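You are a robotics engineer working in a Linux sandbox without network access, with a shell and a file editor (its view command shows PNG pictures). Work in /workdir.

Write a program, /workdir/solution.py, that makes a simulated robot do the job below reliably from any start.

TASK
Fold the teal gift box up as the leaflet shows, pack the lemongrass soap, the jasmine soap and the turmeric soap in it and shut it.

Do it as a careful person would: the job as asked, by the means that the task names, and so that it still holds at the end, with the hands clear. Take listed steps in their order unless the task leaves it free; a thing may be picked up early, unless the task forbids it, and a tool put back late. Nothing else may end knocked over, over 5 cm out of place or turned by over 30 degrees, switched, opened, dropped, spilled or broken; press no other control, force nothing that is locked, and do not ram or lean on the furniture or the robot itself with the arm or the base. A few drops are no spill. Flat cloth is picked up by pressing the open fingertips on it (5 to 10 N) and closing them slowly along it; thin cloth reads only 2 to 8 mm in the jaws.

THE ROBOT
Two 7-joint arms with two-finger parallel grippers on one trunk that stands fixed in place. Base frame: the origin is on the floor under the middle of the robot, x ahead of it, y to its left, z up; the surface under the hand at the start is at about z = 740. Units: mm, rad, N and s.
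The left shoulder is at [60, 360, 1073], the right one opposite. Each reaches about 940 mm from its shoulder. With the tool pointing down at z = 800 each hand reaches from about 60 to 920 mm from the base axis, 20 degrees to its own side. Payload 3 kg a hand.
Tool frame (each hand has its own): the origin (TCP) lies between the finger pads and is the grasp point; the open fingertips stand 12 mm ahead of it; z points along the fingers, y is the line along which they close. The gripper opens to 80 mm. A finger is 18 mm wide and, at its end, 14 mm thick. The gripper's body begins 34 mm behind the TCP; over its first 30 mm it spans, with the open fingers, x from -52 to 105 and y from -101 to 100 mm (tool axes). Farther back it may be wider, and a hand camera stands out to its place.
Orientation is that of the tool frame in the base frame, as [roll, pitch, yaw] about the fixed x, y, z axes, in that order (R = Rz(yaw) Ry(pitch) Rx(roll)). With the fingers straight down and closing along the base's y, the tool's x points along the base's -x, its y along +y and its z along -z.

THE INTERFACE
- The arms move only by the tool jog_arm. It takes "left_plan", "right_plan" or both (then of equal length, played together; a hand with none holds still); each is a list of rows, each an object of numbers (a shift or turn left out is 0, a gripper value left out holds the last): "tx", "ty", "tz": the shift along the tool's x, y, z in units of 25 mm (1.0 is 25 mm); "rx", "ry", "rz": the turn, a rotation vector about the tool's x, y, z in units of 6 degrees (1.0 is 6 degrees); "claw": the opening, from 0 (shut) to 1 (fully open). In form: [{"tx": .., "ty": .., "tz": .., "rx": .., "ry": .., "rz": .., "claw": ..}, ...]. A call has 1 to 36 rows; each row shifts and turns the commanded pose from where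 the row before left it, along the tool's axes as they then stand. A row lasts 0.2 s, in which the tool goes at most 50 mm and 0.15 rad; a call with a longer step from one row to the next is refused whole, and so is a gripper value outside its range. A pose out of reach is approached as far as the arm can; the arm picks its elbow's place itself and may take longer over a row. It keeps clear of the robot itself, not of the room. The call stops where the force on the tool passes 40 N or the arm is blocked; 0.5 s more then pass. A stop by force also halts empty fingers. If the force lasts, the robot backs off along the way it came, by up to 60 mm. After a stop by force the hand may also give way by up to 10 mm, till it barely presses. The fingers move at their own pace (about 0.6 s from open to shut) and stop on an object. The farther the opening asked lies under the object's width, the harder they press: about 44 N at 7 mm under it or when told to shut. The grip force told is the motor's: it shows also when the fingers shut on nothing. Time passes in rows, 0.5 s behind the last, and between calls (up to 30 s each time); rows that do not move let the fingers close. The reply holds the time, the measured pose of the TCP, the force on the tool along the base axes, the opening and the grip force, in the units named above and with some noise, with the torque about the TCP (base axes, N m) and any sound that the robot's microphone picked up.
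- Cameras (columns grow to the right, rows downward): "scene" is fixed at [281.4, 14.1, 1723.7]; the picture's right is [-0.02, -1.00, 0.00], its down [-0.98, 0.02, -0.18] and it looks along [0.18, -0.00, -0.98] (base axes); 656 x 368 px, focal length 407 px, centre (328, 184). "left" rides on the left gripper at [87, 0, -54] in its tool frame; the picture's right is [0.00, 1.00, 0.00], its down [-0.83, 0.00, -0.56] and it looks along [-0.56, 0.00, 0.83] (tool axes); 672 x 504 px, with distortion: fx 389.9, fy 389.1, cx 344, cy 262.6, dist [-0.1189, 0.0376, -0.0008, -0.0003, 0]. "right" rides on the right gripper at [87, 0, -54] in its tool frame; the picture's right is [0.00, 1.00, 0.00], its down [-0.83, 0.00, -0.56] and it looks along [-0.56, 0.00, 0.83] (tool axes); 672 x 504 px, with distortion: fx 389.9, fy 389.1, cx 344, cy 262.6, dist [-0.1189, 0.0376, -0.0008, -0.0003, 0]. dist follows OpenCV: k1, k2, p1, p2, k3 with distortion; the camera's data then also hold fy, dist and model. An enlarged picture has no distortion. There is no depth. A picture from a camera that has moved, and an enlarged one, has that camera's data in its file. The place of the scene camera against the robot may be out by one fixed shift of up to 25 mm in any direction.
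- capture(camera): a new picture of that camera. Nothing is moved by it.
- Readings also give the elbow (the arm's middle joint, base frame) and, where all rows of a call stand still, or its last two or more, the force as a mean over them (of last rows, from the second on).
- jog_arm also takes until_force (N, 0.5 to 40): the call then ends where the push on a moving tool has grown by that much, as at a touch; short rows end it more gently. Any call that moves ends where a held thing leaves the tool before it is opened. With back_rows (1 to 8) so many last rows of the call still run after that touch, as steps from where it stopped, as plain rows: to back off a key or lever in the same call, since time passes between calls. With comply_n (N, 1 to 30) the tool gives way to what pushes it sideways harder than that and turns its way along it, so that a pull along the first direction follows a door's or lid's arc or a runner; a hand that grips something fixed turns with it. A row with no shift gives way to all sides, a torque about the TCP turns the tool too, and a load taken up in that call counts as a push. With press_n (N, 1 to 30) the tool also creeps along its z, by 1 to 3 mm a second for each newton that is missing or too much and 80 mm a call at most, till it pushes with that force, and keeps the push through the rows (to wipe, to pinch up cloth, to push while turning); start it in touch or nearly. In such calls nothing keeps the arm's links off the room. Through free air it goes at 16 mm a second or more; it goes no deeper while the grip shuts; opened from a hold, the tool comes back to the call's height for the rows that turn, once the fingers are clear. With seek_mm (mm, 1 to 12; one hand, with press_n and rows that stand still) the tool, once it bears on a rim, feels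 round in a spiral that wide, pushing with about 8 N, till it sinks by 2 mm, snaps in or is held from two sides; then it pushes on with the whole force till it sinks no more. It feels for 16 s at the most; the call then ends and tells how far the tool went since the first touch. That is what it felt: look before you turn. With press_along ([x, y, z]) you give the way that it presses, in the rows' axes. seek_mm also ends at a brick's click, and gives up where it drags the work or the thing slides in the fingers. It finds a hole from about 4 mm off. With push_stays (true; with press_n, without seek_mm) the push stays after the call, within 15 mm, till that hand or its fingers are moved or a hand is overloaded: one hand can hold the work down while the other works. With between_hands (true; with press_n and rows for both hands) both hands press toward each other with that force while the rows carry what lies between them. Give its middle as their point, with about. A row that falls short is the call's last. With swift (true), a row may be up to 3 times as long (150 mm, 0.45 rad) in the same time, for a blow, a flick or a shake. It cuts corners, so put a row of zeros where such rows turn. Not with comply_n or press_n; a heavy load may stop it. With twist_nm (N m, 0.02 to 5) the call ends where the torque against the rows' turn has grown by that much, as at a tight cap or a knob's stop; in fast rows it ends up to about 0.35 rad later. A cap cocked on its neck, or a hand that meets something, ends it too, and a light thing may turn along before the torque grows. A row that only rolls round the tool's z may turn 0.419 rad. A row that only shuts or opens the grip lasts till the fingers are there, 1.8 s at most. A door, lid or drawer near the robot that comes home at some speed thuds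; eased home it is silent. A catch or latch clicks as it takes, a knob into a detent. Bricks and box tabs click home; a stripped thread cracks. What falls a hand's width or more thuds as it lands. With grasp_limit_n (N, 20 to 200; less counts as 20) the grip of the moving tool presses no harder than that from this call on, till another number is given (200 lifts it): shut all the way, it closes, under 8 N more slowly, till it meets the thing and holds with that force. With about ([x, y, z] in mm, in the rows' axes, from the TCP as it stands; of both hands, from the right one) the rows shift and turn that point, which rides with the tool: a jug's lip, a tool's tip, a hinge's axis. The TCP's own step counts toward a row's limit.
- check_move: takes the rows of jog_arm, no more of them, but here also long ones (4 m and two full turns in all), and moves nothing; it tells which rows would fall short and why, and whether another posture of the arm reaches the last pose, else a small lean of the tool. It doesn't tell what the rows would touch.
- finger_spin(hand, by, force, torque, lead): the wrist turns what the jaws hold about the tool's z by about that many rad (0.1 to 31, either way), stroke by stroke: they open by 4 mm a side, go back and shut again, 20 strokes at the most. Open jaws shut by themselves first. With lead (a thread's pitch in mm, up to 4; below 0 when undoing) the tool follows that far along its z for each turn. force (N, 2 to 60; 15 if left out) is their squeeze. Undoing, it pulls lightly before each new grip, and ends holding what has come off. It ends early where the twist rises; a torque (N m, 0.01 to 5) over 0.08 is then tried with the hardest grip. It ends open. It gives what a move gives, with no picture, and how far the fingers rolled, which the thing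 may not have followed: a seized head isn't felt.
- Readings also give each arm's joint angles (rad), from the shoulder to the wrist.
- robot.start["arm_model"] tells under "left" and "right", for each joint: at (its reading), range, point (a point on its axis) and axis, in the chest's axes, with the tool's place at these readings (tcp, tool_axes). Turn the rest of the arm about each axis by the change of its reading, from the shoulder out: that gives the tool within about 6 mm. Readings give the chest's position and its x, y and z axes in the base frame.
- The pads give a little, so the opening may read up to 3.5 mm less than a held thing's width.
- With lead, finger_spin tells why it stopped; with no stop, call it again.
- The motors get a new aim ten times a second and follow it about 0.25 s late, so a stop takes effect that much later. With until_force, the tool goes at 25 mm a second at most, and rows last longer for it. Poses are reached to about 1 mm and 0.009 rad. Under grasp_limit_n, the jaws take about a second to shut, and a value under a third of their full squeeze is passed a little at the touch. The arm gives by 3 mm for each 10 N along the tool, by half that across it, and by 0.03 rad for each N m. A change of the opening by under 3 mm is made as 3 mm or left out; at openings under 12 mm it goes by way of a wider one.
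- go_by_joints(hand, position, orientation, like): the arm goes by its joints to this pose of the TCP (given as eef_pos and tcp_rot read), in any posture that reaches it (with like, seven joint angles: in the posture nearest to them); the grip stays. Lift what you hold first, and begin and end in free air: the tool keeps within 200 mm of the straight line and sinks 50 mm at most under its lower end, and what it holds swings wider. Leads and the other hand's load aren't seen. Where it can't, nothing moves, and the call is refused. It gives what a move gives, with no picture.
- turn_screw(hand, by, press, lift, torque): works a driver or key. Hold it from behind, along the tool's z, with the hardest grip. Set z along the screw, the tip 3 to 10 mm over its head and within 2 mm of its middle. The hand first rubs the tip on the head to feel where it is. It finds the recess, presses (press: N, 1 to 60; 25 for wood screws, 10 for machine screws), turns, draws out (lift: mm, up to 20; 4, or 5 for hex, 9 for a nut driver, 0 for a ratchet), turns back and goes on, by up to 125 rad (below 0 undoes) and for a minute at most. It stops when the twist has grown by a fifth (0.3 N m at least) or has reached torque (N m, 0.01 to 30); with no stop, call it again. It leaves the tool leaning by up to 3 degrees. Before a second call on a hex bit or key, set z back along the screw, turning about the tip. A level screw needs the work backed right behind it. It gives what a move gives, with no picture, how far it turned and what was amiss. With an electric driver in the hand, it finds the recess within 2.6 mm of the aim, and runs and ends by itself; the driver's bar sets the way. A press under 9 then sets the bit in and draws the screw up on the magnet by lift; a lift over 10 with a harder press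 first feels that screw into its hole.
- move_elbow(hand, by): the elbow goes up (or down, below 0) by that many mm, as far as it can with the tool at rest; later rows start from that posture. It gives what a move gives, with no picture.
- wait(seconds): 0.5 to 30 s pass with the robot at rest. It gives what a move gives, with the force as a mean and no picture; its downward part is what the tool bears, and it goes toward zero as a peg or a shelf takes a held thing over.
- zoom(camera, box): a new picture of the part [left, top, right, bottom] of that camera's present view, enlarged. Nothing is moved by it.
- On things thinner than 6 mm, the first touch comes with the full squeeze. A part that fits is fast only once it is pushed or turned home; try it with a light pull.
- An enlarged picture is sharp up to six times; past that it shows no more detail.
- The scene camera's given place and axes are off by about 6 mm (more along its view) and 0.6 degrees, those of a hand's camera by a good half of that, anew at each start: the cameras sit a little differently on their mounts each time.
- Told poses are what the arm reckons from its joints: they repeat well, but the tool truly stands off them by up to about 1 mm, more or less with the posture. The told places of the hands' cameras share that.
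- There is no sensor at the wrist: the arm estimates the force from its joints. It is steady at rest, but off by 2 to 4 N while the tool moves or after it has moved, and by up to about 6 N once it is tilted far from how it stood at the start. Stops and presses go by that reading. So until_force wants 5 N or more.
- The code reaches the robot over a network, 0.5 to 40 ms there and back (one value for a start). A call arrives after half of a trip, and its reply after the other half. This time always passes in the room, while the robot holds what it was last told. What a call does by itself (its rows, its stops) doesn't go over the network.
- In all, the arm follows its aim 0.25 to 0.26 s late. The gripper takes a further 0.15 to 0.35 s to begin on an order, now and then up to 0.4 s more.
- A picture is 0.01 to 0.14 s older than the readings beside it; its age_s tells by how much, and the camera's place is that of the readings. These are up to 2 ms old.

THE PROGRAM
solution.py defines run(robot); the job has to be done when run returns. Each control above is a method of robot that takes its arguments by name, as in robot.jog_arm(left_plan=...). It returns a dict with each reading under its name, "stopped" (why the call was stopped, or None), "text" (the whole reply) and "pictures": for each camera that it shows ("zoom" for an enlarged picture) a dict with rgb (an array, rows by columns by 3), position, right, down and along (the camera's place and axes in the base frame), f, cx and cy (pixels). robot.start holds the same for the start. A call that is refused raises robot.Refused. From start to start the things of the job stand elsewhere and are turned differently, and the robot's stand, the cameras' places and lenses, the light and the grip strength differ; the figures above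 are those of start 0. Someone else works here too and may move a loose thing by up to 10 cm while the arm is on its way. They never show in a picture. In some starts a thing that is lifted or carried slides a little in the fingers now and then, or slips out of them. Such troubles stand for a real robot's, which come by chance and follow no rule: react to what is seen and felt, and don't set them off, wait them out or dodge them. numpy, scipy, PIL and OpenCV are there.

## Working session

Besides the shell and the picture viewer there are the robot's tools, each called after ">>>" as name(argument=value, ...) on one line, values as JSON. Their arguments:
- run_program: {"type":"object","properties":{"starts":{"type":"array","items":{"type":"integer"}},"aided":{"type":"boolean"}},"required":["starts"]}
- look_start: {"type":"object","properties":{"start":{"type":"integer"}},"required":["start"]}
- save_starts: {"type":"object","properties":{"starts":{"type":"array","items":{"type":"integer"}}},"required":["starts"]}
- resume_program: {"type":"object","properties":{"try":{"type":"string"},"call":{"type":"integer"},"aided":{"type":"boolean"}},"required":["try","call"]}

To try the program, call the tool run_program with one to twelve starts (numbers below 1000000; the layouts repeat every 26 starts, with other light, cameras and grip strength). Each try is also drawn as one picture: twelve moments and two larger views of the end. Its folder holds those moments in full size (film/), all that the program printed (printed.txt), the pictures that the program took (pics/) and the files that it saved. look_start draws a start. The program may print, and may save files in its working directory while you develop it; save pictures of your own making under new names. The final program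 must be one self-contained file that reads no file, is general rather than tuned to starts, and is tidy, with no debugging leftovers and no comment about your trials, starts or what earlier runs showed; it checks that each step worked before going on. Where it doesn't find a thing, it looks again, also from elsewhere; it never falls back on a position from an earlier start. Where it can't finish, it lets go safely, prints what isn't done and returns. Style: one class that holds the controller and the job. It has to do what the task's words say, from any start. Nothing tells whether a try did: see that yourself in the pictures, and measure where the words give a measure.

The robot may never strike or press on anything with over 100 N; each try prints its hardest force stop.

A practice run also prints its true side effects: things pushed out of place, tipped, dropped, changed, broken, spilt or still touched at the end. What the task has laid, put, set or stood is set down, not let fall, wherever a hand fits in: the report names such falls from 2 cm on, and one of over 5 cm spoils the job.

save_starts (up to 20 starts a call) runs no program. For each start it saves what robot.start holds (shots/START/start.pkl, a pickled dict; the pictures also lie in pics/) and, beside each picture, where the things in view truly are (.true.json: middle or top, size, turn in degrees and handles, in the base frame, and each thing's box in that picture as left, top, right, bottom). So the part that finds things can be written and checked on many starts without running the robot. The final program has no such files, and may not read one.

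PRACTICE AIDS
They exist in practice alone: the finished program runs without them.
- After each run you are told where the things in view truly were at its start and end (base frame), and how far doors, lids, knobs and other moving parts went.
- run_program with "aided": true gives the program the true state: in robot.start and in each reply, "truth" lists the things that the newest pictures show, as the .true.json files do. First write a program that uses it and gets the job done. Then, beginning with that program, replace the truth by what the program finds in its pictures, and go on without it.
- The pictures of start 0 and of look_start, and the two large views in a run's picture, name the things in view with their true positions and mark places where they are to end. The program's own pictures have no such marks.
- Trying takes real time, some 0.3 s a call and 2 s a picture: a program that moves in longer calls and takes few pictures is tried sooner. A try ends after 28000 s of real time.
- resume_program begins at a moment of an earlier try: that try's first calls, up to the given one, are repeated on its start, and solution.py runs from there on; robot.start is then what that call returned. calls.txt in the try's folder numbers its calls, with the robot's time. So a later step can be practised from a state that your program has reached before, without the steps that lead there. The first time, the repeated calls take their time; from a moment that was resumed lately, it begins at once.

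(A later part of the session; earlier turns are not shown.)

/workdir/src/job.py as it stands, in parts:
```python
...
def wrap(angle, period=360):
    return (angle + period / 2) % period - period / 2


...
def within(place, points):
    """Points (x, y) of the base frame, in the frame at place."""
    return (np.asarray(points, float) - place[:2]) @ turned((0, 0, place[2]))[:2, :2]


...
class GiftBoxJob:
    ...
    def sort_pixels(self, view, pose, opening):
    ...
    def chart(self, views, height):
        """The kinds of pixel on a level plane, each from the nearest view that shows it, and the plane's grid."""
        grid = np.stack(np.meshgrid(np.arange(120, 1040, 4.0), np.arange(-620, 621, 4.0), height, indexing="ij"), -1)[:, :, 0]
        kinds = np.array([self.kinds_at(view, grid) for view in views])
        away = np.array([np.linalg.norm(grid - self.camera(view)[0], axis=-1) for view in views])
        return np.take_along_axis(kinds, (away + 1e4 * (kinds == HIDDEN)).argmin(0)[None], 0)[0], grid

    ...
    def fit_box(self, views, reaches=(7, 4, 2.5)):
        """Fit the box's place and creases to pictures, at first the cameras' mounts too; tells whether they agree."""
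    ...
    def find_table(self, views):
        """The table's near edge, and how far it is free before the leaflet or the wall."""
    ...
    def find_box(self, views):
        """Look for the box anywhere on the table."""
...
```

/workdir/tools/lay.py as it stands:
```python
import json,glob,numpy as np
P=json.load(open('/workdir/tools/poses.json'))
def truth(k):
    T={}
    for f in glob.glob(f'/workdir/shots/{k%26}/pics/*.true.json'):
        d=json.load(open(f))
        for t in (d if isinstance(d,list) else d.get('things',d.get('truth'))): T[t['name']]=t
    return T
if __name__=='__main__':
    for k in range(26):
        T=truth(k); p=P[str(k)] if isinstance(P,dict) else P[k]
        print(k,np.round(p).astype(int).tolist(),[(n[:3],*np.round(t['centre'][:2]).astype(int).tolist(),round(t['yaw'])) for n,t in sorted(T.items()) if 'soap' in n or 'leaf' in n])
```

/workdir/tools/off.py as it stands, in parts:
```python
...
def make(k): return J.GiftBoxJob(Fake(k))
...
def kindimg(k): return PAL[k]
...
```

```bash
cd /workdir && head -24 runs/062_start22/log.txt | cut -c1-200; echo; sed -n '17,200p' runs/062_start5/log.txt | grep -v "stand_back" | cut -c1-230 | head -60
```

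```text
=== 0 make room for the work (call 0)
1 1s stand_back:288<overview:549 L[499.3 165.8 249.5]a180 F[-2 0 -1] w80/0 s-1y337 R[476.8 -203.6 249.4]a-180 F[-1 -0 -0] w80/0 s-1y348 err[-330.3 67.3 -0.9] 
2 5s stand_back:291<overview:549 L[550.1 380.3 400.1]a90 F[0 0 -1] w80/0 s2y369 R[550.0 -380.1 400.2]a-90 F[-0 0 0] w80/0 s2y370 err[-329.9 67.8 -1.0] 
5 7s stand_back:291<overview:549 L[549.3 199.4 399.4]a90 F[-1 1 -0] w80/0 s-0y336 R[549.8 -199.3 400.1]a-90 F[-1 2 1] w80/0 s-0y336 err[-330.3 66.8 -0.8] 
   table edge 196.0 room 692.0 692.0 692.0
   fit [3, 4, 6, 7] True [(668, 676), (506, 536)] [330.4 -62.6 0.7] err[-0.9 -0.7 -0.2] 
8 11s stand_back:291<calibrate:632 R[166.1 -330.7 399.5]a-90 F[-1 2 0] w80/0 s4y381 err[-0.6 -0.6 -0.3] 
9 14s calibrate:636<prepare:1146 L[47.9 20.0 228.0]a90 F[1 0 1] w80/0 s4y258 err[-1.0 -0.5 -0.2] 
11 17s calibrate:636<prepare:1146 L[81.1 5.5 177.1]a10 F[-1 0 1] w80/0 s4y270 err[-1.0 -0.4 -0.2] 
13 20s calibrate:636<prepare:1146 L[48.5 52.0 120.9]a90 F[-1 1 2] w80/0 s3y275 err[-1.0 -0.4 -0.2] 
15 23s calibrate:636<prepare:1146 L[-21.1 12.9 166.7]a170 F[-0 1 -0] w80/0 s1y280 err[-1.0 -0.4 -0.3] 
17 25s stand_back:288<calibrate:632 L[-21.2 12.6 250.1]a170 F[-1 2 -1] w80/0 s-2y314 err[-1.0 -0.4 -0.3] 
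18 29s stand_back:291<calibrate:632 L[174.4 440.4 400.0]a90 F[-1 -2 1] w80/0 s11y416 err[-0.6 -0.6 -0.3] 
19 31s calibrate:636<prepare:1146 R[47.5 -20.2 228.3]a-90 F[-0 2 1] w80/0 s-2y316 err[-1.0 -0.4 -0.3] 
21 35s calibrate:636<prepare:1146 R[80.9 -5.7 176.7]a-10 F[-1 0 1] w80/0 s-1y318 err[-1.0 -0.4 -0.2] 
23 38s calibrate:636<prepare:1146 R[47.3 -52.2 120.2]a-90 F[-0 0 1] w80/0 s-0y315 err[-1.0 -0.4 -0.3] 
25 40s calibrate:636<prepare:1146 R[-20.7 -10.9 166.0]a-170 F[-1 1 0] w80/0 s-6y329 err[-1.0 -0.4 -0.3] 
   fit [10, 12, 14, 16, 20, 22, 24, 26] True [(1633, 1664), (656, 689)] [330.5 -62.7 1.5] err[-0.9 -0.6 0.5] 
27 44s stand_back:288<overview:549 L[180.7 438.0 399.8]a90 F[0 0 -1] w80/0 s11y416 R[-21.5 -10.6 250.7]a-170 F[0 1 -1] w80/0 s-10y366 err[-0.9 -0.6 0.5] 
28 47s stand_back:291<overview:549 L[231.4 436.8 399.8]a90 F[0 1 1] w80/0 s7y391 R[212.3 -322.4 399.6]a-90 F[-1 2 1] w80/0 s4y375 err[-0.5 -0.7 0.5] 
31 49s stand_back:291<overview:549 L[226.0 256.6 400.4]a90 F[1 0 -1] w80/0 s1y343 R[215.6 -141.8 400.9]a-90 F[0 1 -0] w80/0 s0y338 err[-0.7 -0.8 0.6] 
   table edge 192.0 room 692.0 692.0 692.0
   fit [29, 30, 32, 33] False [(641, 706), (278, 533)] [330.5 -62.7 1.5] err[-0.7 -0.8 0.6] 
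   fit [29, 30, 32, 33] False [(644, 704), (277, 529)] [328.9 -64.1 1.1] err[-2.4 -2.2 0.2] 

   fit [9, 11, 13, 15, 19, 21, 23, 25] True [(1686, 1714), (660, 680)] [438.7 -40.6 -167.0] err[-0.7 -0.2 -0.1] 
   table edge 196.0 room 668.0 656.0 656.0
   fit [28, 29, 31, 32] True [(655, 697), (529, 571)] [439.8 -39.8 -166.9] err[-2.0 -0.7 -0.1] 
   soap lemongrass [28, 29, 31, 32] True [282.7 260.5 31.4] err[2.7 1.5 0.4] z12
   soap jasmine [28, 29, 31, 32] True [514.5 263.5 61.2] err[0.5 0.5 0.2] z12
   soap turmeric [28, 29, 31, 32] True [490.9 -205.4 -20.5] err[2.9 0.6 -1.5] z12
33 54s approach:217<grasp:709 R[-12.4 171.3 130.4]a-21 F[1 0 -1] w80/0 s-0y323 err[-2.0 -0.7 -0.1] 
34 55s approach:222<grasp:709 R[-12.2 171.7 100.7]a-21 F[-1 1 -0] w80/0 s-0y315 err[-2.0 -0.7 -0.1] 
   soap turmeric [35] True [488.8 -207.2 -19.7] err[0.8 -1.2 -0.7] z12
36 57s grasp:720<park:749 R[-10.3 172.9 38.9]a-20 F[1 2 -1] w80/0 s0y299 err[-2.0 -0.6 -0.0] 
37 59s grasp:721<park:749 R[-9.9 173.0 7.1]a-20 F[0 -0 -2] w80/0 s0y292 err[-2.0 -0.6 -0.0] 
38 61s grasp:722<park:749 R[-9.8 173.2 7.1]a-20 F[0 -0 -2] w44/29 s0y292 err[-2.0 -0.6 -0.0] 
39 64s carry:729<park:763 R[9.0 263.7 38.7]a-20 F[2 0 -2] w44/29 s-0y333 err[-2.0 -0.6 -0.0] 
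40 67s lower:734<put:740 R[8.8 263.5 7.0]a-20 F[-0 1 4] w44/29 s-0y330 err[-2.0 -0.6 -0.0] 
41 68s put:742<park:764 R[9.0 263.8 6.1]a-20 F[-0 -1 -2] w80/0 s-0y330 err[-2.0 -0.6 -0.0] 
42 70s rise:212<put:744 R[9.1 263.5 50.6]a-20 F[-1 -2 -1] w80/0 s-0y336 err[-2.0 -0.6 -0.0] 
43 72s rise:212<put:745 R[9.3 263.6 130.9]a-20 F[1 -0 -1] w80/0 s-0y347 err[-2.0 -0.6 -0.0] 
44 75s slide_box:815<arrange:844 L[28.3 -83.5 170.2]a90 F[-0 1 2] w80/0 s0y307 R[67.1 82.1 171.4]a-90 F[-2 -0 -1] w80/0 s-3y334 err[-2.0 -0.7 -0.0] 
   fit [45, 46] True [(463, 466), (216, 219)] [438.8 -40.4 -166.9] err[-0.9 -0.3 -0.1] 
47 77s slide_box:817<arrange:844 L[28.8 -82.8 50.4]a90 F[-1 1 2] w0/28 s0y234 R[67.8 81.4 50.8]a-90 F[-0 0 -2] w0/19 s3y293 err[-0.9 -0.3 -0.1] 
48 81s land:229<slide_box:819 L[28.3 -82.3 3.9]a90 F[-2 2 10] w0/29 s2y213 err[-0.9 -0.3 -0.1] 
49 85s land:229<slide_box:819 R[67.4 81.6 4.2]a-90 F[-1 1 7] w0/19 s7y280 err[-0.9 -0.3 -0.1] 
50 89s slide_box:820<arrange:844 L[-12.1 -133.2 3.8]a90 F[-3 -1 10] w0/29 s3y241 R[27.3 31.7 4.0]a-90 F[-1 -5 8] w0/20 s5y247 err[39.2 48.5 -0.2] 
51 91s slide_box:821<arrange:844 L[-11.8 -134.2 91.2]a90 F[-0 0 0] w0/29 s0y281 R[27.8 31.3 91.0]a-90 F[0 1 -1] w0/20 s1y282 err[39.3 49.6 -0.3] 
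   fit [54, 55] True [(449, 455), (340, 354)] [467.1 17.8 -166.8] err[-1.7 -0.6 -0.1] 
56 98s slide_box:815<arrange:844 L[-13.3 -58.8 171.4]a57 F[-1 1 1] w80/0 s-0y297 R[110.6 59.0 170.7]a-123 F[-0 -2 -1] w80/0 s-2y324 err[-1.6 -0.6 -0.2] 
   fit [57, 58] True [(473, 478), (181, 183)] [466.8 16.9 -166.9] err[-1.0 0.3 -0.3] 
59 100s slide_box:817<arrange:844 L[-13.6 -58.8 51.4]a57 F[-1 1 2] w0/27 s-0y250 R[110.0 58.1 50.9]a-123 F[-1 -0 -0] w0/29 s4y263 err[-1.0 0.3 -0.3] 
60 104s land:229<slide_box:819 L[-13.9 -58.8 3.9]a57 F[-3 3 8] w0/27 s1y235 err[-0.8 -0.1 -0.2] 
61 108s land:229<slide_box:819 R[110.4 58.2 3.9]a-123 F[-2 -1 7] w0/28 s7y242 err[-0.8 -0.3 -0.2] 
62 114s slide_box:820<arrange:844 L[81.0 -77.4 4.0]a126 F[3 2 8] w0/26 s4y214 R[17.7 79.6 3.8]a-54 F[-3 -4 10] w0/29 s11y285 err[29.5 32.9 -53.5] 
63 115s slide_box:821<arrange:844 L[83.2 -77.0 90.8]a126 F[0 1 1] w0/26 s-1y273 R[17.5 78.8 90.3]a-54 F[1 0 -1] w0/29 s9y304 err[29.8 33.2 -53.6] 
   fit [66, 67] True [(544, 552), (276, 288)] [449.0 58.2 -113.2] err[-1.3 0.7 0.1] 
68 123s slide_box:815<arrange:844 L[-36.4 14.6 171.5]a57 F[0 1 2] w80/0 s-2y290 R[132.4 -16.2 170.5]a-123 F[-1 -0 -0] w80/0 s-4y308 err[-1.3 0.6 0.1] 
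   fit [69, 70] True [(384, 391), (145, 148)] [448.8 58.2 -113.3] err[-1.1 0.5 -0.1] 
71 125s slide_box:817<arrange:844 L[-36.3 13.6 51.7]a57 F[-1 1 1] w0/28 s-6y227 R[132.4 -16.1 50.6]a-123 F[0 0 -0] w0/29 s7y283 err[-1.1 0.5 -0.1] 
72 129s land:229<slide_box:819 L[-36.8 14.6 4.1]a57 F[-1 2 8] w0/29 s-6y205 err[-1.0 0.2 -0.0] 
73 134s land:229<slide_box:819 R[132.3 -16.4 3.8]a-123 F[-2 -2 7] w0/29 s7y256 err[-1.0 0.2 -0.1] 
74 139s slide_box:820<arrange:844 L[13.1 -76.3 4.0]a126 F[5 4 8] w0/29 s-2y192 R[102.5 67.4 3.8]a-54 F[-3 -2 8] w0/29 s20y332 err[15.5 29.1 -46.8] 
75 141s slide_box:821<arrange:844 L[16.1 -77.6 91.1]a126 F[-1 1 1] w0/29 s-3y266 R[103.2 66.6 90.4]a-54 F[0 -1 -2] w0/29 s18y347 err[15.5 29.2 -46.8] 
   fit [78, 79] False [(100, 512), (59, 298)] [393.9 45.0 -53.2] err[5.7 -26.4 13.4] 
   fit [78, 79] True [(541, 550), (297, 315)] [417.4 62.0 -66.5] err[-0.4 1.9 0.1] 
80 149s slide_box:815<arrange:844 L[-30.6 33.7 171.2]a90 F[0 -1 2] w80/0 s1y327 R[125.0 -36.1 170.6]a-90 F[-0 -0 -2] w80/0 s2y318 err[-0.5 2.0 0.1] 
   fit [81, 82] True [(430, 432), (150, 156)] [416.1 61.6 -66.5] err[-0.6 0.6 0.0] 
83 151s slide_box:817<arrange:844 L[-30.4 34.0 51.4]a90 F[0 0 2] w0/27 s-9y215 R[124.3 -35.8 50.5]a-90 F[0 -1 -2] w0/29 s16y338 err[-0.6 0.6 0.0] 
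84 155s land:229<slide_box:819 L[-31.2 34.1 4.1]a90 F[-1 2 6] w0/28 s-10y188 err[-0.7 0.6 0.0] 
85 159s land:229<slide_box:819 R[125.0 -35.4 3.5]a-90 F[-4 -1 6] w0/29 s16y321 err[-0.7 0.6 0.0] 
86 162s slide_box:820<arrange:844 L[-40.0 15.1 4.1]a90 F[2 3 9] w0/28 s-8y192 R[116.7 -54.5 3.8]a-90 F[3 1 6] w0/30 s15y315 err[7.3 17.6 0.4] 
87 164s slide_box:821<arrange:844 L[-40.8 12.7 91.1]a90 F[1 0 1] w0/27 s-5y260 R[116.1 -56.4 90.4]a-90 F[1 1 -1] w0/29 s14y344 err[7.8 19.1 0.3] 
   fit [90, 91] True [(495, 504), (290, 297)] [396.9 62.2 -66.8] err[-0.4 1.8 -0.1] 
92 171s slide_box:815<arrange:844 L[-0.9 70.0 171.4]a57 F[-1 1 1] w80/0 s-3y292 R[94.4 -73.9 170.7]a-123 F[2 0 0] w80/0 s-22y241 err[-0.3 1.7 -0.0] 
   fit [93, 94] True [(423, 456), (197, 201)] [396.6 61.9 -67.1] err[-0.2 1.3 -0.3] 
95 173s slide_box:817<arrange:844 L[-0.8 70.0 51.4]a57 F[-1 1 1] w0/29 s-12y199 R[94.5 -73.4 50.7]a-123 F[1 1 -1] w0/29 s-20y165 err[-0.2 1.3 -0.3] 
96 178s land:229<slide_box:819 L[-0.5 69.1 3.8]a57 F[-3 2 10] w0/29 s-13y173 err[-0.2 1.3 -0.3] 
97 182s land:229<slide_box:819 R[95.0 -74.1 4.2]a-123 F[-1 -2 12] w0/29 s-8y167 err[-0.2 1.2 -0.3] 
98 183s slide_box:820<arrange:844 L[-0.4 69.2 4.3]a57 F[-1 2 4] w0/28 s-13y174 R[95.1 -74.1 4.7]a-123 F[1 -0 3] w0/29 s-8y167 err[-0.2 1.2 -0.3]  !! ['stopped in row 1 (left hand): the arm was blocked (hand on something outside); 
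99 188s let_go:307<settle:864 L[0.3 70.1 178.8]a57 F[-1 1 0] w8/0 s-3y291 err[-2.1 -1.6 1.0] 
100 193s let_go:307<settle:864 R[95.9 -73.5 179.8]a-123 F[-0 -1 -1] w8/0 s13y391 err[-4.8 -3.0 0.6] 
   LET GO
   table edge 196.0 room 668.0 656.0 656.0
```

```bash
cd /workdir && sed -n '15,200p' runs/062_start10/log.txt | grep -v "stand_back" | cut -c1-230 | head -90
```

```text
21 36s calibrate:636<prepare:1146 R[37.3 -33.0 177.6]a-10 F[-0 -1 -1] w80/0 s1y358 err[1.4 -0.3 0.0] 
23 39s calibrate:636<prepare:1146 R[-2.5 8.3 121.4]a-90 F[-0 -1 0] w80/0 s1y350 err[1.4 -0.3 -0.0] 
25 42s calibrate:636<prepare:1146 R[49.9 68.8 166.5]a-170 F[0 -1 -1] w80/0 s-8y350 err[1.4 -0.3 -0.0] 
   fit [10, 12, 14, 16, 20, 22, 24, 26] True [(1884, 1934), (738, 768)] [418.7 -249.2 100.0] err[-0.8 0.6 -0.4] 
   table edge 192.0 room 704.0 704.0 500.0
   fit [29, 30, 32, 33] True [(581, 885), (422, 445)] [420.0 -248.7 100.1] err[-0.6 -0.8 -0.4] 
   soap lemongrass [29, 30, 32, 33] False 
   soap jasmine [29, 30, 32, 33] True [622.3 113.9 41.8] err[0.3 -1.1 -0.2] z12
   soap turmeric [29, 30, 32, 33] True [405.0 -482.1 19.5] err[1.0 -0.1 -1.5] z12
   table edge 192.0 room 704.0 704.0 516.0
   fit [35, 36, 39, 40] True [(676, 1034), (435, 509)] [419.6 -249.2 100.2] err[-1.0 -0.4 -0.2] 
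   soap lemongrass [35, 36, 39, 40] False 
   soap jasmine [35, 36, 39, 40] True [621.9 113.4 41.0] err[-0.1 -1.6 -1.0] z12
   soap turmeric [35, 36, 39, 40] True [405.5 -482.5 20.5] err[1.5 -0.5 -0.5] z12
   table edge 196.0 room 700.0 700.0 500.0
   fit [42, 43, 45, 46] True [(470, 714), (396, 423)] [420.0 -247.9 100.1] err[0.3 -1.0 -0.5] 
   soap lemongrass [42, 43, 45, 46] True [324.4 214.1 135.2] err[-1.6 0.1 1.2] z12
   soap jasmine [42, 43, 45, 46] True [621.5 114.1 42.2] err[-0.5 -0.9 0.2] z12
   soap turmeric [42, 43, 45, 46] True [405.7 -481.8 19.3] err[1.7 0.2 -1.7] z12
47 68s approach:217<grasp:709 L[471.0 11.5 130.1]a135 F[0 -2 1] w80/0 s4y390 err[0.0 -0.9 -0.4] 
48 69s approach:222<grasp:709 L[470.8 11.5 100.2]a135 F[-2 -2 0] w80/0 s2y363 err[0.0 -0.9 -0.4] 
   soap lemongrass [49] True [325.4 214.1 134.7] err[-0.6 0.1 0.7] z12
50 71s grasp:720<park:749 L[470.0 10.7 37.8]a135 F[-0 1 0] w80/0 s-1y294 err[0.0 -0.9 -0.4] 
51 73s grasp:721<park:749 L[470.5 10.6 5.8]a135 F[-0 -1 -0] w80/0 s2y273 err[0.0 -0.9 -0.4] 
52 75s grasp:722<park:749 L[470.3 10.9 5.6]a135 F[-0 -0 -0] w44/21 s2y273 err[0.0 -0.9 -0.4] 
53 77s carry:729<park:763 L[534.0 -10.1 37.5]a135 F[-1 1 -1] w44/21 s-0y316 err[-0.0 -1.0 -0.4] 
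54 80s lower:734<put:740 L[534.0 -9.9 5.9]a135 F[0 -1 -0] w44/21 s2y311 err[-0.0 -1.0 -0.4] 
55 83s put:742<park:764 L[534.2 -9.8 5.6]a135 F[-0 -2 0] w80/0 s2y311 err[-0.0 -1.0 -0.4] 
56 85s rise:212<put:744 L[533.7 -10.1 50.0]a135 F[-2 -0 0] w80/0 s-2y316 err[-0.0 -1.0 -0.4] 
57 87s rise:212<put:745 L[533.4 -10.1 130.0]a135 F[-2 1 -0] w80/0 s-34y209 err[-0.0 -1.0 -0.4] 
58 90s approach:217<grasp:709 L[321.2 -262.9 129.8]a132 F[-0 -0 0] w80/0 s-37y132 err[0.0 -1.0 -0.4] 
59 91s approach:222<grasp:709 L[321.0 -263.5 100.1]a132 F[0 -1 0] w80/0 s-38y124 err[0.0 -1.0 -0.4] 
   soap jasmine [60] True [621.9 115.9 41.9] err[-0.1 0.9 -0.1] z12
61 93s grasp:720<park:749 L[322.4 -263.8 38.1]a132 F[-1 -0 -0] w80/0 s-38y114 err[0.0 -1.0 -0.4] 
62 95s grasp:721<park:749 L[322.0 -263.9 5.9]a132 F[-1 -0 1] w80/0 s-38y111 err[0.0 -1.0 -0.4] 
63 97s grasp:722<park:749 L[322.0 -263.8 6.0]a132 F[-1 0 1] w68/21 s-38y111 err[0.0 -1.0 -0.4] 
64 103s carry:729<park:763 L[672.3 -34.4 37.9]a132 F[-1 -2 -2] w68/21 s-20y240 err[0.1 -1.0 -0.5] 
65 106s lower:734<put:740 L[671.9 -34.4 5.8]a132 F[-1 -0 -1] w68/21 s-26y205 err[0.1 -1.0 -0.5]  !! ["stopped in row 13 (left hand): the force on the tool changed by as much as was asked; the commanded pose now lies on the row's l
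66 107s put:742<park:764 L[671.9 -34.3 5.9]a132 F[-1 -0 -0] w80/0 s-26y205 err[0.1 -1.0 -0.5] 
67 110s rise:212<put:744 L[671.8 -34.6 50.4]a132 F[-1 -0 -2] w80/0 s-16y263 err[0.1 -1.0 -0.5] 
68 111s rise:212<put:745 L[671.5 -34.4 130.7]a132 F[2 0 1] w80/0 s-36y169 err[0.3 -1.0 -0.5] 
69 116s slide_box:815<arrange:844 L[131.7 -14.8 169.7]a90 F[1 -1 -1] w80/0 s-30y138 R[-34.9 13.4 171.7]a-90 F[-0 -0 1] w80/0 s2y369 err[0.1 -1.0 -0.4] 
   fit [70, 71] True [(379, 390), (145, 148)] [418.8 -248.6 100.0] err[-0.4 0.3 -0.4] 
72 118s slide_box:817<arrange:844 L[132.1 -14.9 49.8]a90 F[-0 0 0] w0/16 s-8y146 R[-34.7 13.9 51.6]a-90 F[-0 -0 0] w0/13 s-1y326 err[-0.4 0.3 -0.4] 
73 123s land:229<slide_box:819 L[131.6 -14.8 4.3]a90 F[-3 1 9] w0/16 s-8y126 err[-0.2 0.6 -0.5] 
74 127s land:229<slide_box:819 R[-34.5 13.7 3.9]a-90 F[-2 -1 7] w0/12 s-3y289 err[0.2 0.8 -0.5] 
75 134s slide_box:820<arrange:844 L[266.4 -77.4 4.2]a90 F[-3 -4 11] w0/16 s5y234 R[101.2 -47.0 3.6]a-90 F[-1 -6 9] w0/13 s-4y230 err[-127.0 64.2 -0.8] 
76 136s slide_box:821<arrange:844 L[269.7 -76.3 88.9]a90 F[-2 -2 -0] w0/17 s3y265 R[101.7 -46.5 89.9]a-90 F[-2 -0 0] w0/13 s-3y279 err[-129.0 64.8 -1.0] 
   fit [79, 80] True [(324, 555), (286, 305)] [456.3 -110.1 100.8] err[-0.1 1.7 -0.3] 
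81 144s slide_box:815<arrange:844 L[131.4 -15.9 168.7]a90 F[-1 -0 2] w80/0 s2y291 R[-34.6 14.9 170.0]a-90 F[0 -1 0] w80/0 s1y336 err[-0.2 1.4 -0.3] 
   fit [82, 83] True [(374, 391), (144, 148)] [457.4 -111.8 100.6] err[-2.0 0.7 -0.4] 
84 146s slide_box:817<arrange:844 L[130.8 -16.4 49.0]a90 F[-1 -1 -0] w0/17 s5y252 R[-34.9 14.9 50.2]a-90 F[0 -1 -0] w0/16 s-5y253 err[-2.0 0.7 -0.4] 
85 150s land:229<slide_box:819 L[131.0 -16.6 4.1]a90 F[-4 1 13] w0/16 s6y237 err[-2.0 0.7 -0.4] 
86 154s land:229<slide_box:819 R[-34.9 15.4 3.9]a-90 F[-2 -0 11] w0/17 s-4y232 err[-1.9 1.0 -0.4] 
87 158s slide_box:820<arrange:844 L[199.3 -42.5 4.0]a90 F[-0 -5 13] w0/16 s7y277 R[33.9 -12.5 3.8]a-90 F[-2 -6 9] w0/17 s-6y200 err[-66.5 30.1 -1.1] 
88 160s slide_box:821<arrange:844 L[201.7 -41.4 88.4]a90 F[-1 -1 -1] w0/16 s5y299 R[35.4 -11.5 89.6]a-90 F[-0 -2 1] w0/16 s-5y245 err[-68.3 30.3 -1.4] 
   fit [91, 92] True [(328, 586), (277, 297)] [471.0 -39.6 101.5] err[-0.6 2.0 -0.6] 
93 168s slide_box:815<arrange:844 L[126.8 32.1 168.2]a123 F[-0 -2 -1] w80/0 s-1y314 R[-30.7 -31.7 169.8]a-57 F[-0 -1 1] w80/0 s-5y262 err[-0.5 1.9 -0.5] 
   fit [94, 95] True [(417, 428), (145, 154)] [472.3 -40.2 101.5] err[-1.4 0.7 -0.5] 
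96 170s slide_box:817<arrange:844 L[126.6 32.7 48.8]a123 F[-1 0 1] w0/17 s6y282 R[-30.7 -31.3 49.7]a-57 F[0 -2 2] w0/16 s-8y209 err[-1.4 0.7 -0.5] 
97 174s land:229<slide_box:819 L[126.9 31.9 3.9]a123 F[-5 1 14] w0/16 s7y263 err[-1.4 0.7 -0.5] 
98 178s land:229<slide_box:819 R[-30.4 -31.0 3.9]a-57 F[-4 -2 9] w0/16 s-7y194 err[-1.4 0.8 -0.6] 
99 183s slide_box:820<arrange:844 L[102.6 -57.5 3.9]a54 F[-6 5 16] w0/17 s17y318 R[-15.0 63.5 4.0]a-126 F[5 -2 9] w0/17 s-5y184 err[19.9 -19.7 47.1] 
100 185s slide_box:821<arrange:844 L[101.8 -58.0 88.0]a54 F[-1 -1 -2] w0/17 s15y332 R[-13.0 66.3 90.1]a-126 F[-0 0 -0] w0/16 s-5y245 err[20.6 -19.8 47.4] 
   fit [103, 104] False [(77, 541), (43, 312)] [424.6 -28.7 41.5] err[1.9 25.5 -12.6] 
   fit [103, 104] True [(440, 561), (281, 316)] [444.2 -45.5 53.7] err[-0.2 -0.2 -0.3] 
105 194s slide_box:815<arrange:844 L[81.4 79.3 168.7]a120 F[-1 -2 0] w80/0 s-1y309 R[13.3 -77.0 169.5]a-61 F[0 0 -0] w80/0 s-9y249 err[-0.1 -0.1 -0.3] 
   fit [106, 107] True [(434, 441), (209, 212)] [443.7 -45.9 53.6] err[-0.8 0.1 -0.5] 
108 196s slide_box:817<arrange:844 L[81.6 79.5 48.4]a120 F[-0 0 -1] w0/16 s10y305 R[13.1 -77.2 50.0]a-60 F[-0 -1 1] w0/16 s-14y189 err[-0.8 0.1 -0.5] 
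109 200s land:229<slide_box:819 L[81.8 79.0 4.0]a120 F[-4 2 12] w0/16 s9y283 err[-0.8 0.1 -0.5] 
110 204s land:229<slide_box:819 R[13.0 -76.7 4.0]a-61 F[-3 -2 11] w0/17 s-14y171 err[-0.8 0.1 -0.5] 
111 208s slide_box:820<arrange:844 L[131.3 26.6 5.8]a59 F[-1 -1 0] w4/0 s23y354 R[-31.6 -24.3 5.5]a-103 F[-0 -0 1] w0/17 s-12y172 err[3.3 -27.4 42.9]  !! ['stopped in row 18 (left hand): the force on the tool passed its limit at 4
112 213s let_go:307<settle:864 L[131.7 25.1 177.1]a59 F[-1 0 -2] w12/0 s16y363 err[1.0 -25.4 43.5] 
113 219s let_go:307<settle:864 R[-31.4 -24.7 179.2]a-103 F[-1 -1 0] w8/0 s1y323 err[-2.5 -24.0 43.2] 
   LET GO
   table edge 192.0 room 704.0 704.0 660.0
   fit [116, 117, 119, 120] False [(51, 930), (70, 573)] [443.7 -45.9 53.6] err[-2.5 -23.9 43.2] 
   fit [116, 117, 119, 120] False [(714, 792), (330, 624)] [442.2 -22.3 10.1] err[0.4 -0.4 -0.3] 
   table edge 192.0 room 524.0 524.0 524.0
   fit [122, 123, 126, 127] False [(51, 992), (72, 587)] [443.7 -45.9 53.6] err[-2.5 -23.9 43.1] 
   fit [122, 123, 126, 127] False [(676, 794), (318, 644)] [442.7 -22.7 10.1] err[0.8 -0.9 -0.3] 
   table edge 196.0 room 532.0 532.0 500.0
   fit [129, 130, 132, 133] False [(40, 785), (65, 526)] [443.7 -45.9 53.6] err[-2.6 -23.9 43.2] 
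   fit [129, 130, 132, 133] False [(597, 679), (288, 580)] [442.9 -21.7 10.0] err[1.1 0.0 -0.4] 
134 245s let_go:307<settle:864 L[326.4 -31.1 397.6]a90 F[0 1 -1] w80/0 s28y385 err[-2.6 -23.9 43.2] 
135 246s let_go:307<settle:864 R[4.8 -268.2 398.6]a-90 F[0 -1 -1] w80/0 s-2y300 err[-2.6 -23.9 43.2] 
   LET GO
   table edge 192.0 room 524.0 524.0 496.0
   fit [138, 139, 141, 142] False [(51, 931), (75, 575)] [443.7 -45.9 53.6] err[-2.5 -23.9 43.2] 
   fit [138, 139, 141, 142] False [(716, 792), (331, 629)] [442.1 -22.9 10.0] err[0.1 -1.0 -0.4] 
```

```bash
cd /workdir && sed -n '17,200p' runs/062_start8/log.txt | grep -v "stand_back\|land:\|rise:\|approach" | cut -c1-330 | head -50; cat tools/off.py
```

```text
   fit [9, 11, 13, 15, 19, 21, 23, 25] True [(1823, 1868), (637, 669)] [553.7 -82.9 -147.7] err[0.1 0.6 -0.5] 
   table edge 292.0 room 748.0 748.0 596.0
   fit [28, 29, 31, 32] False [(695, 888), (340, 637)] [553.7 -82.9 -147.7] err[0.1 0.5 -0.6] 
   fit [28, 29, 31, 32] False [(697, 884), (328, 639)] [554.5 -81.8 -147.6] err[-1.1 0.0 -0.5] 
   table edge 292.0 room 748.0 748.0 600.0
   fit [34, 35, 37, 38] True [(670, 864), (300, 521)] [554.1 -83.1 -147.6] err[-0.2 0.9 -0.4] 
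   soap lemongrass [34, 35, 37, 38] True [549.5 247.2 62.9] err[0.5 -1.8 -1.1] z12
   soap jasmine [34, 35, 37, 38] True [368.3 119.1 -7.4] err[0.3 1.1 -0.4] z12
   soap turmeric [34, 35, 37, 38] True [678.7 -291.0 103.6] err[-1.3 -3.0 -1.4] z12
   soap lemongrass [41] True [549.8 247.0 62.9] err[0.8 -2.0 -1.1] z12
42 66s grasp:720<park:749 L[-173.8 -280.4 38.1]a63 F[1 -2 -1] w80/0 s-5y280 err[-0.2 0.9 -0.4] 
43 68s grasp:721<park:749 L[-174.1 -280.8 6.7]a63 F[0 -0 -1] w80/0 s-5y275 err[-0.2 0.9 -0.4] 
44 70s grasp:722<park:749 L[-174.1 -280.9 6.8]a63 F[0 0 0] w44/32 s-5y275 err[-0.2 0.9 -0.4] 
45 73s carry:729<park:763 L[-94.2 -369.6 38.7]a63 F[2 0 -0] w44/32 s-3y305 err[-0.2 0.9 -0.4] 
46 76s lower:734<put:740 L[-94.7 -370.0 6.8]a63 F[1 0 4] w44/32 s-2y298 err[-0.2 0.9 -0.4] 
47 78s put:742<park:764 L[-94.5 -370.2 6.8]a63 F[2 -0 -2] w79/0 s-2y298 err[-0.2 0.9 -0.4] 
   soap jasmine [52] True [369.3 119.8 172.5] err[1.3 1.8 -0.5] z12
53 90s grasp:720<park:749 L[47.1 -269.5 38.6]a173 F[1 -0 -2] w79/0 s1y269 err[-0.2 1.0 -0.4] 
54 92s grasp:721<park:749 L[46.6 -270.0 6.4]a173 F[1 0 -0] w79/0 s0y249 err[-0.2 1.0 -0.4] 
55 94s grasp:722<park:749 L[46.5 -270.1 6.4]a173 F[1 0 -0] w44/32 s0y249 err[-0.2 1.0 -0.4] 
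56 96s carry:729<park:763 L[33.3 -290.6 38.2]a173 F[-1 -2 -1] w9/0 s1y280 err[-0.1 1.0 -0.5]  !! ['stopped in row 7 (left hand): the held thing left the tool; the commanded pose is now the measured one'] STOP stopped in row 7 (left hand): the held thing left the tool; the commanded pose is now the measured one
57 100s let_go:307<settle:864 L[32.7 -291.0 180.1]a173 F[0 0 -1] w17/0 s-1y357 err[-0.2 0.9 -0.4] 
58 101s let_go:307<settle:864 R[166.6 32.2 400.1]a-90 F[-1 -1 1] w80/0 s-3y374 err[-0.2 0.9 -0.4] 
   LET GO
   table edge 296.0 room 748.0 748.0 600.0
   fit [61, 62, 64, 65] True [(702, 886), (356, 641)] [554.4 -81.8 -147.6] err[-1.1 -0.0 -0.5] 
   soap lemongrass [61, 62, 64, 65] True [437.0 281.8 62.1] err[1.0 0.8 -0.9] z12
   soap jasmine [61, 62, 64, 65] True [367.2 123.1 -8.7] err[0.2 3.1 -0.7] z12
   soap turmeric [61, 62, 64, 65] True [680.0 -289.5 104.5] err[0.0 -1.5 -0.5] z12
   soap jasmine [68] True [368.8 121.5 171.3] err[1.8 1.5 -0.7] z12
69 115s grasp:720<park:749 L[47.5 -271.4 38.7]a171 F[-1 0 -1] w80/0 s-0y266 err[-1.1 0.0 -0.4] 
70 117s grasp:721<park:749 L[47.2 -270.9 6.2]a171 F[-1 -1 -1] w80/0 s-0y246 err[-1.1 0.0 -0.4] 
71 119s grasp:722<park:749 L[47.3 -270.9 6.2]a171 F[-2 -1 -1] w44/33 s-0y246 err[-1.1 0.0 -0.4] 
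72 123s carry:729<park:763 L[-106.7 -502.5 38.1]a171 F[-1 -2 -1] w44/33 s-0y374 err[-1.1 0.0 -0.5] 
73 126s lower:734<put:740 L[-106.9 -502.8 6.1]a171 F[0 1 -2] w44/32 s0y381 err[-1.1 0.0 -0.5] 
74 128s put:742<park:764 L[-106.8 -502.9 6.1]a171 F[1 0 -2] w80/0 s0y381 err[-1.1 0.0 -0.5] 
   soap turmeric [79] True [679.9 -291.2 105.3] err[-0.1 -3.2 0.3] z12
80 137s grasp:720<park:749 R[6.7 243.7 37.9]a-75 F[-1 -0 2] w80/0 s-0y330 err[-1.0 -0.0 -0.4] 
81 139s grasp:721<park:749 R[6.3 243.4 5.5]a-75 F[-1 -0 2] w80/0 s-1y325 err[-1.0 -0.0 -0.4] 
82 141s grasp:722<park:749 R[6.3 243.3 5.7]a-75 F[-2 -1 3] w44/33 s-1y325 err[-1.0 -0.0 -0.4] 
83 146s carry:729<park:763 R[248.9 170.0 37.8]a-75 F[-0 2 1] w44/33 s-0y355 err[-1.1 0.1 -0.4] 
84 150s lower:734<put:740 R[249.3 169.8 5.7]a-75 F[-2 2 6] w44/33 s-0y356 err[-1.1 0.1 -0.4] 
85 152s put:742<park:764 R[249.4 169.8 5.7]a-75 F[-0 0 1] w80/0 s-0y356 err[-1.1 0.1 -0.4] 
88 160s slide_box:815<arrange:844 L[2.9 -71.7 170.9]a90 F[2 1 0] w80/0 s5y271 R[91.9 70.8 170.1]a-90 F[-1 0 1] w80/0 s0y330 err[-1.1 0.0 -0.5] 
   fit [89, 90] True [(446, 454), (196, 201)] [554.3 -83.5 -147.6] err[-0.0 1.4 -0.5] 
91 162s slide_box:817<arrange:844 L[3.4 -71.9 49.9]a90 F[1 0 0] w0/26 s8y244 R[91.9 70.9 50.6]a-90 F[-1 1 3] w0/25 s3y312 err[-0.0 1.4 -0.5] 
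94 176s slide_box:820<arrange:844 L[-59.0 -178.8 4.1]a90 F[0 -2 8] w0/26 s9y292 R[30.7 -35.7 4.0]a-90 F[-1 -6 11] w0/26 s4y249 err[62.2 103.2 -0.3] 
95 178s slide_box:821<arrange:844 L[-59.1 -181.4 88.6]a90 F[1 0 -1] w0/26 s6y307 R[31.8 -39.2 88.5]a-90 F[-1 -0 -1] w0/26 s2y273 err[62.3 105.5 -0.2] 
   fit [98, 99] True [(490, 532), (266, 354)] [549.4 38.7 -148.0] err[0.7 -0.2 -0.6] 
100 186s slide_box:815<arrange:844 L[-28.3 -35.8 169.4]a57 F[0 -0 -1] w80/0 s7y313 R[125.2 33.3 169.5]a-123 F[-1 -0 1] w80/0 s1y302 err[0.6 -0.1 -0.6] 
"""offline harness: a GiftBoxJob without robot, fed with pickled views"""
import sys,pickle,numpy as np,cv2,importlib.util,time
sys.path.insert(0,'/workdir/tools'); sys.path.insert(0,'/workdir/src')
import job as J
from lay import truth,P
class Fake:
    Refused=RuntimeError
    def __init__(s,k): s.start=pickle.load(open(f'/workdir/shots/{k%26}/start.pkl','rb'))
def make(k): return J.GiftBoxJob(Fake(k))
def views(j,recs):
    out=[]
    for v,pose,w in recs:
        v=dict(v); j.sort_pixels(v,pose,w); out.append(v)
    return out
PAL=np.uint8([(60,110,160),(140,140,0),(255,255,255),(0,200,0),(0,128,255),(30,30,30),(128,0,128)])
def kindimg(k): return PAL[k]
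def draw(j,v,place=None,angle=None,scale=1):
    im=cv2.resize(v['rgb'][...,::-1].copy(),None,fx=scale,fy=scale,interpolation=cv2.INTER_CUBIC)
    place=j.place if place is None else place; angle=j.angle if angle is None else angle
    for (n,c),ax,o in zip(j.corners.items(),*j.panel_poses(place,angle)):
        p=(j.project(v,c[len(c)//2:]@ax.T+o)+.5)*scale-.5; cv2.polylines(im,[np.int32(p*16)],True,(0,0,255),1,cv2.LINE_AA,4)
    return im
```

```bash
cd /workdir && ls runs/062_start22/pics | head -5; ls runs/062_start22/views | head -30 | tr '\n' ' '; cat >> tools/off.py <<'E'
import os,glob
from PIL import Image
def load(j,run,ns):
    """views number ns of a run; each has ['rec']=(tp,ang,soap,place,angle,creased,mount)"""
    alln=sorted(int(f[:-4]) for f in os.listdir(f'/workdir/runs/{run}/views')); pics=sorted(p for p in glob.glob(f'/workdir/runs/{run}/pics/*.png') if not os.path.basename(p).startswith('000'))
    out=[]
    for n in ns:
        v,pose,w,*rec=pickle.load(open(f'/workdir/runs/{run}/views/{n}.pkl','rb'))
        v['rgb']=np.array(Image.open(pics[alln.index(n)]).convert('RGB')); j.sort_pixels(v,pose,w); v['rec']=rec; out.append(v)
    return out
def nums(run): return sorted(int(f[:-4]) for f in os.listdir(f'/workdir/runs/{run}/views'))
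def err(j,tp): return np.r_[J.within(tp,j.place[:2]),J.wrap(j.place[2]-tp[2])].round(1)
E
ls runs/062_start22/pics/*.png | wc -l; ls runs/062_start22/views | wc -l
```

```text
000_left.json
000_left.png
000_right.json
000_right.png
000_scene.json
10.pkl 101.pkl 102.pkl 104.pkl 105.pkl 109.pkl 110.pkl 112.pkl 113.pkl 115.pkl 116.pkl 118.pkl 119.pkl 12.pkl 121.pkl 122.pkl 124.pkl 125.pkl 129.pkl 130.pkl 132.pkl 133.pkl 135.pkl 136.pkl 138.pkl 139.pkl 14.pkl 141.pkl 142.pkl 144.pkl 87
84
```

```bash
cd /workdir && cat > tools/cal.py <<'E'
from off import *
for run in sys.argv[1:]:
    k=int(run.split('start')[1]); N=nums(run)
    for inc in (0,1):
        j=make(k); V=load(j,run,N[:16]); j.find_table(V[:4]); ok=j.find_box(V[:4]); tp=V[0]['rec'][0]
        ok2=j.fit_box(V[4:12]+V[:4]*inc); j.calibrated=True; e=err(j,V[11]['rec'][0]); a=j.agreement
        ok3=j.fit_box(V[12:16])
        print(run,inc,ok,ok2,e,[(int(x),int(y)) for x,y in a],ok3,err(j,V[12]['rec'][0]),[(int(x),int(y)) for x,y in j.agreement],j.mount['left'].round(2),j.mount['right'].round(2))
E
./py tools/cal.py 062_start5 062_start8 062_start10 062_start22 062_start25 061_start0
```

```text
062_start5 0 True True [-0.7 -0.2 -0.1] [(1682, 1709), (650, 668)] True [-2.  -0.7  0.1] [(679, 715), (535, 581)] [-4.03  0.64 -5.68  0.27  0.17  0.12] [ 1.07  2.16  5.83 -0.17  0.1   0.03]
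062_start5 1 True True [-0.8 -0.3  0. ] [(2376, 2423), (1185, 1249)] True [-1.1 -0.2  0.2] [(699, 715), (547, 581)] [-3.06 -0.34 -5.76  0.09  0.    0.04] [ 0.21  2.06  5.78 -0.17  0.27 -0.09]
062_start8 0 True True [ 0.   0.6 -0.5] [(1815, 1855), (603, 633)] False [ 0.3  0.4 -0.4] [(688, 883), (335, 620)] [ 1.11  3.05  2.35  0.53 -0.67  0.05] [ 0.61 -0.97  7.52 -0.21 -0.71  0.25]
062_start8 1 True True [-0.   0.3 -0.2] [(2689, 2736), (1200, 1251)] True [ 0.5  0.  -0. ] [(866, 880), (571, 617)] [-0.75  1.81  2.4   0.33 -0.33 -0.25] [-1.11 -0.34  7.68 -0.1  -0.38 -0.03]
062_start10 0 True True [-0.8  0.5 -0.4] [(1865, 1916), (736, 765)] True [-0.6 -0.8 -0.4] [(570, 879), (422, 446)] [ 1.14  0.46  1.46 -0.16 -0.1   0.26] [ 3.25 -1.01 -1.65  0.31 -0.34  0.02]
062_start10 1 True True [-0.9  0.1 -0. ] [(2695, 2783), (1167, 1211)] True [-1.1 -0.1 -0.1] [(851, 876), (431, 441)] [ 0.01  1.25  1.47 -0.01  0.12 -0.12] [ 1.22 -1.45 -1.52  0.23  0.04 -0.29]
062_start22 0 True True [-0.9 -0.6  0.5] [(1549, 1577), (606, 643)] False [-0.5 -0.7  0.5] [(621, 679), (294, 541)] [ 0.18 -1.22  1.16  0.15 -0.28 -0.24] [-3.74 -1.88  8.84 -0.46  0.24 -0.39]
062_start22 1 True True [-0.7 -0.2 -0. ] [(2207, 2265), (1083, 1182)] True [-0.1 -0.1 -0.2] [(670, 680), (495, 535)] [ 0.27 -0.7   1.14  0.25 -0.34  0.39] [-1.53 -2.65  9.07 -0.59 -0.14 -0.12]
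062_start25 0 True True [-0.3 -0.4  0.1] [(1519, 1566), (551, 569)] True [-1.5  0.4  0.1] [(745, 770), (401, 434)] [ 1.38  1.3  -0.02  0.13 -0.18 -0.2 ] [-2.75 -1.06  1.02 -0.35  0.31  0.03]
062_start25 1 True True [-0.3 -0.4  0. ] [(2267, 2338), (962, 1008)] True [-0.8 -0.2  0.1] [(752, 772), (390, 431)] [ 0.49  0.6  -0.1   0.02 -0.03 -0.09] [-1.99 -0.39  0.96 -0.21  0.17  0.09]
061_start0 0 True True [-0.4  0.2 -0.1] [(1602, 1633), (636, 659)] True [-0.6  0.5 -0.6] [(729, 779), (503, 550)] [ 1.65 -4.01 -7.55 -0.33 -0.48 -0.05] [-4.33 -3.54  3.3  -0.05  0.11  0.25]
061_start0 1 True True [-0.4  0.1 -0. ] [(2355, 2411), (1168, 1220)] True [-0.6  0.4 -0.5] [(749, 778), (521, 549)] [ 1.08 -3.76 -7.4  -0.28 -0.39 -0.07] [-4.   -3.44  3.37 -0.03  0.06  0.07]
```

```bash
cd /workdir && ./py - <<'E'
from off import *
j=make(10); V=load(j,'062_start10',[29,30,32,33]); W=load(j,'062_start10',[122,123,126,127]); j.mount=V[0]['rec'][-1]
k,g=j.chart(V,18); k2,_=j.chart(W,0)
top=np.hstack([cv2.resize(kindimg(x)[::-1,::-1],(672,504),interpolation=cv2.INTER_NEAREST) for x in (k,k2)])
bot=np.hstack([V[0]['rgb'][...,::-1],V[2]['rgb'][...,::-1]])
cv2.imwrite('/tmp/a.png',np.vstack([top,bot]))
E
```

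```text
(no output)
```

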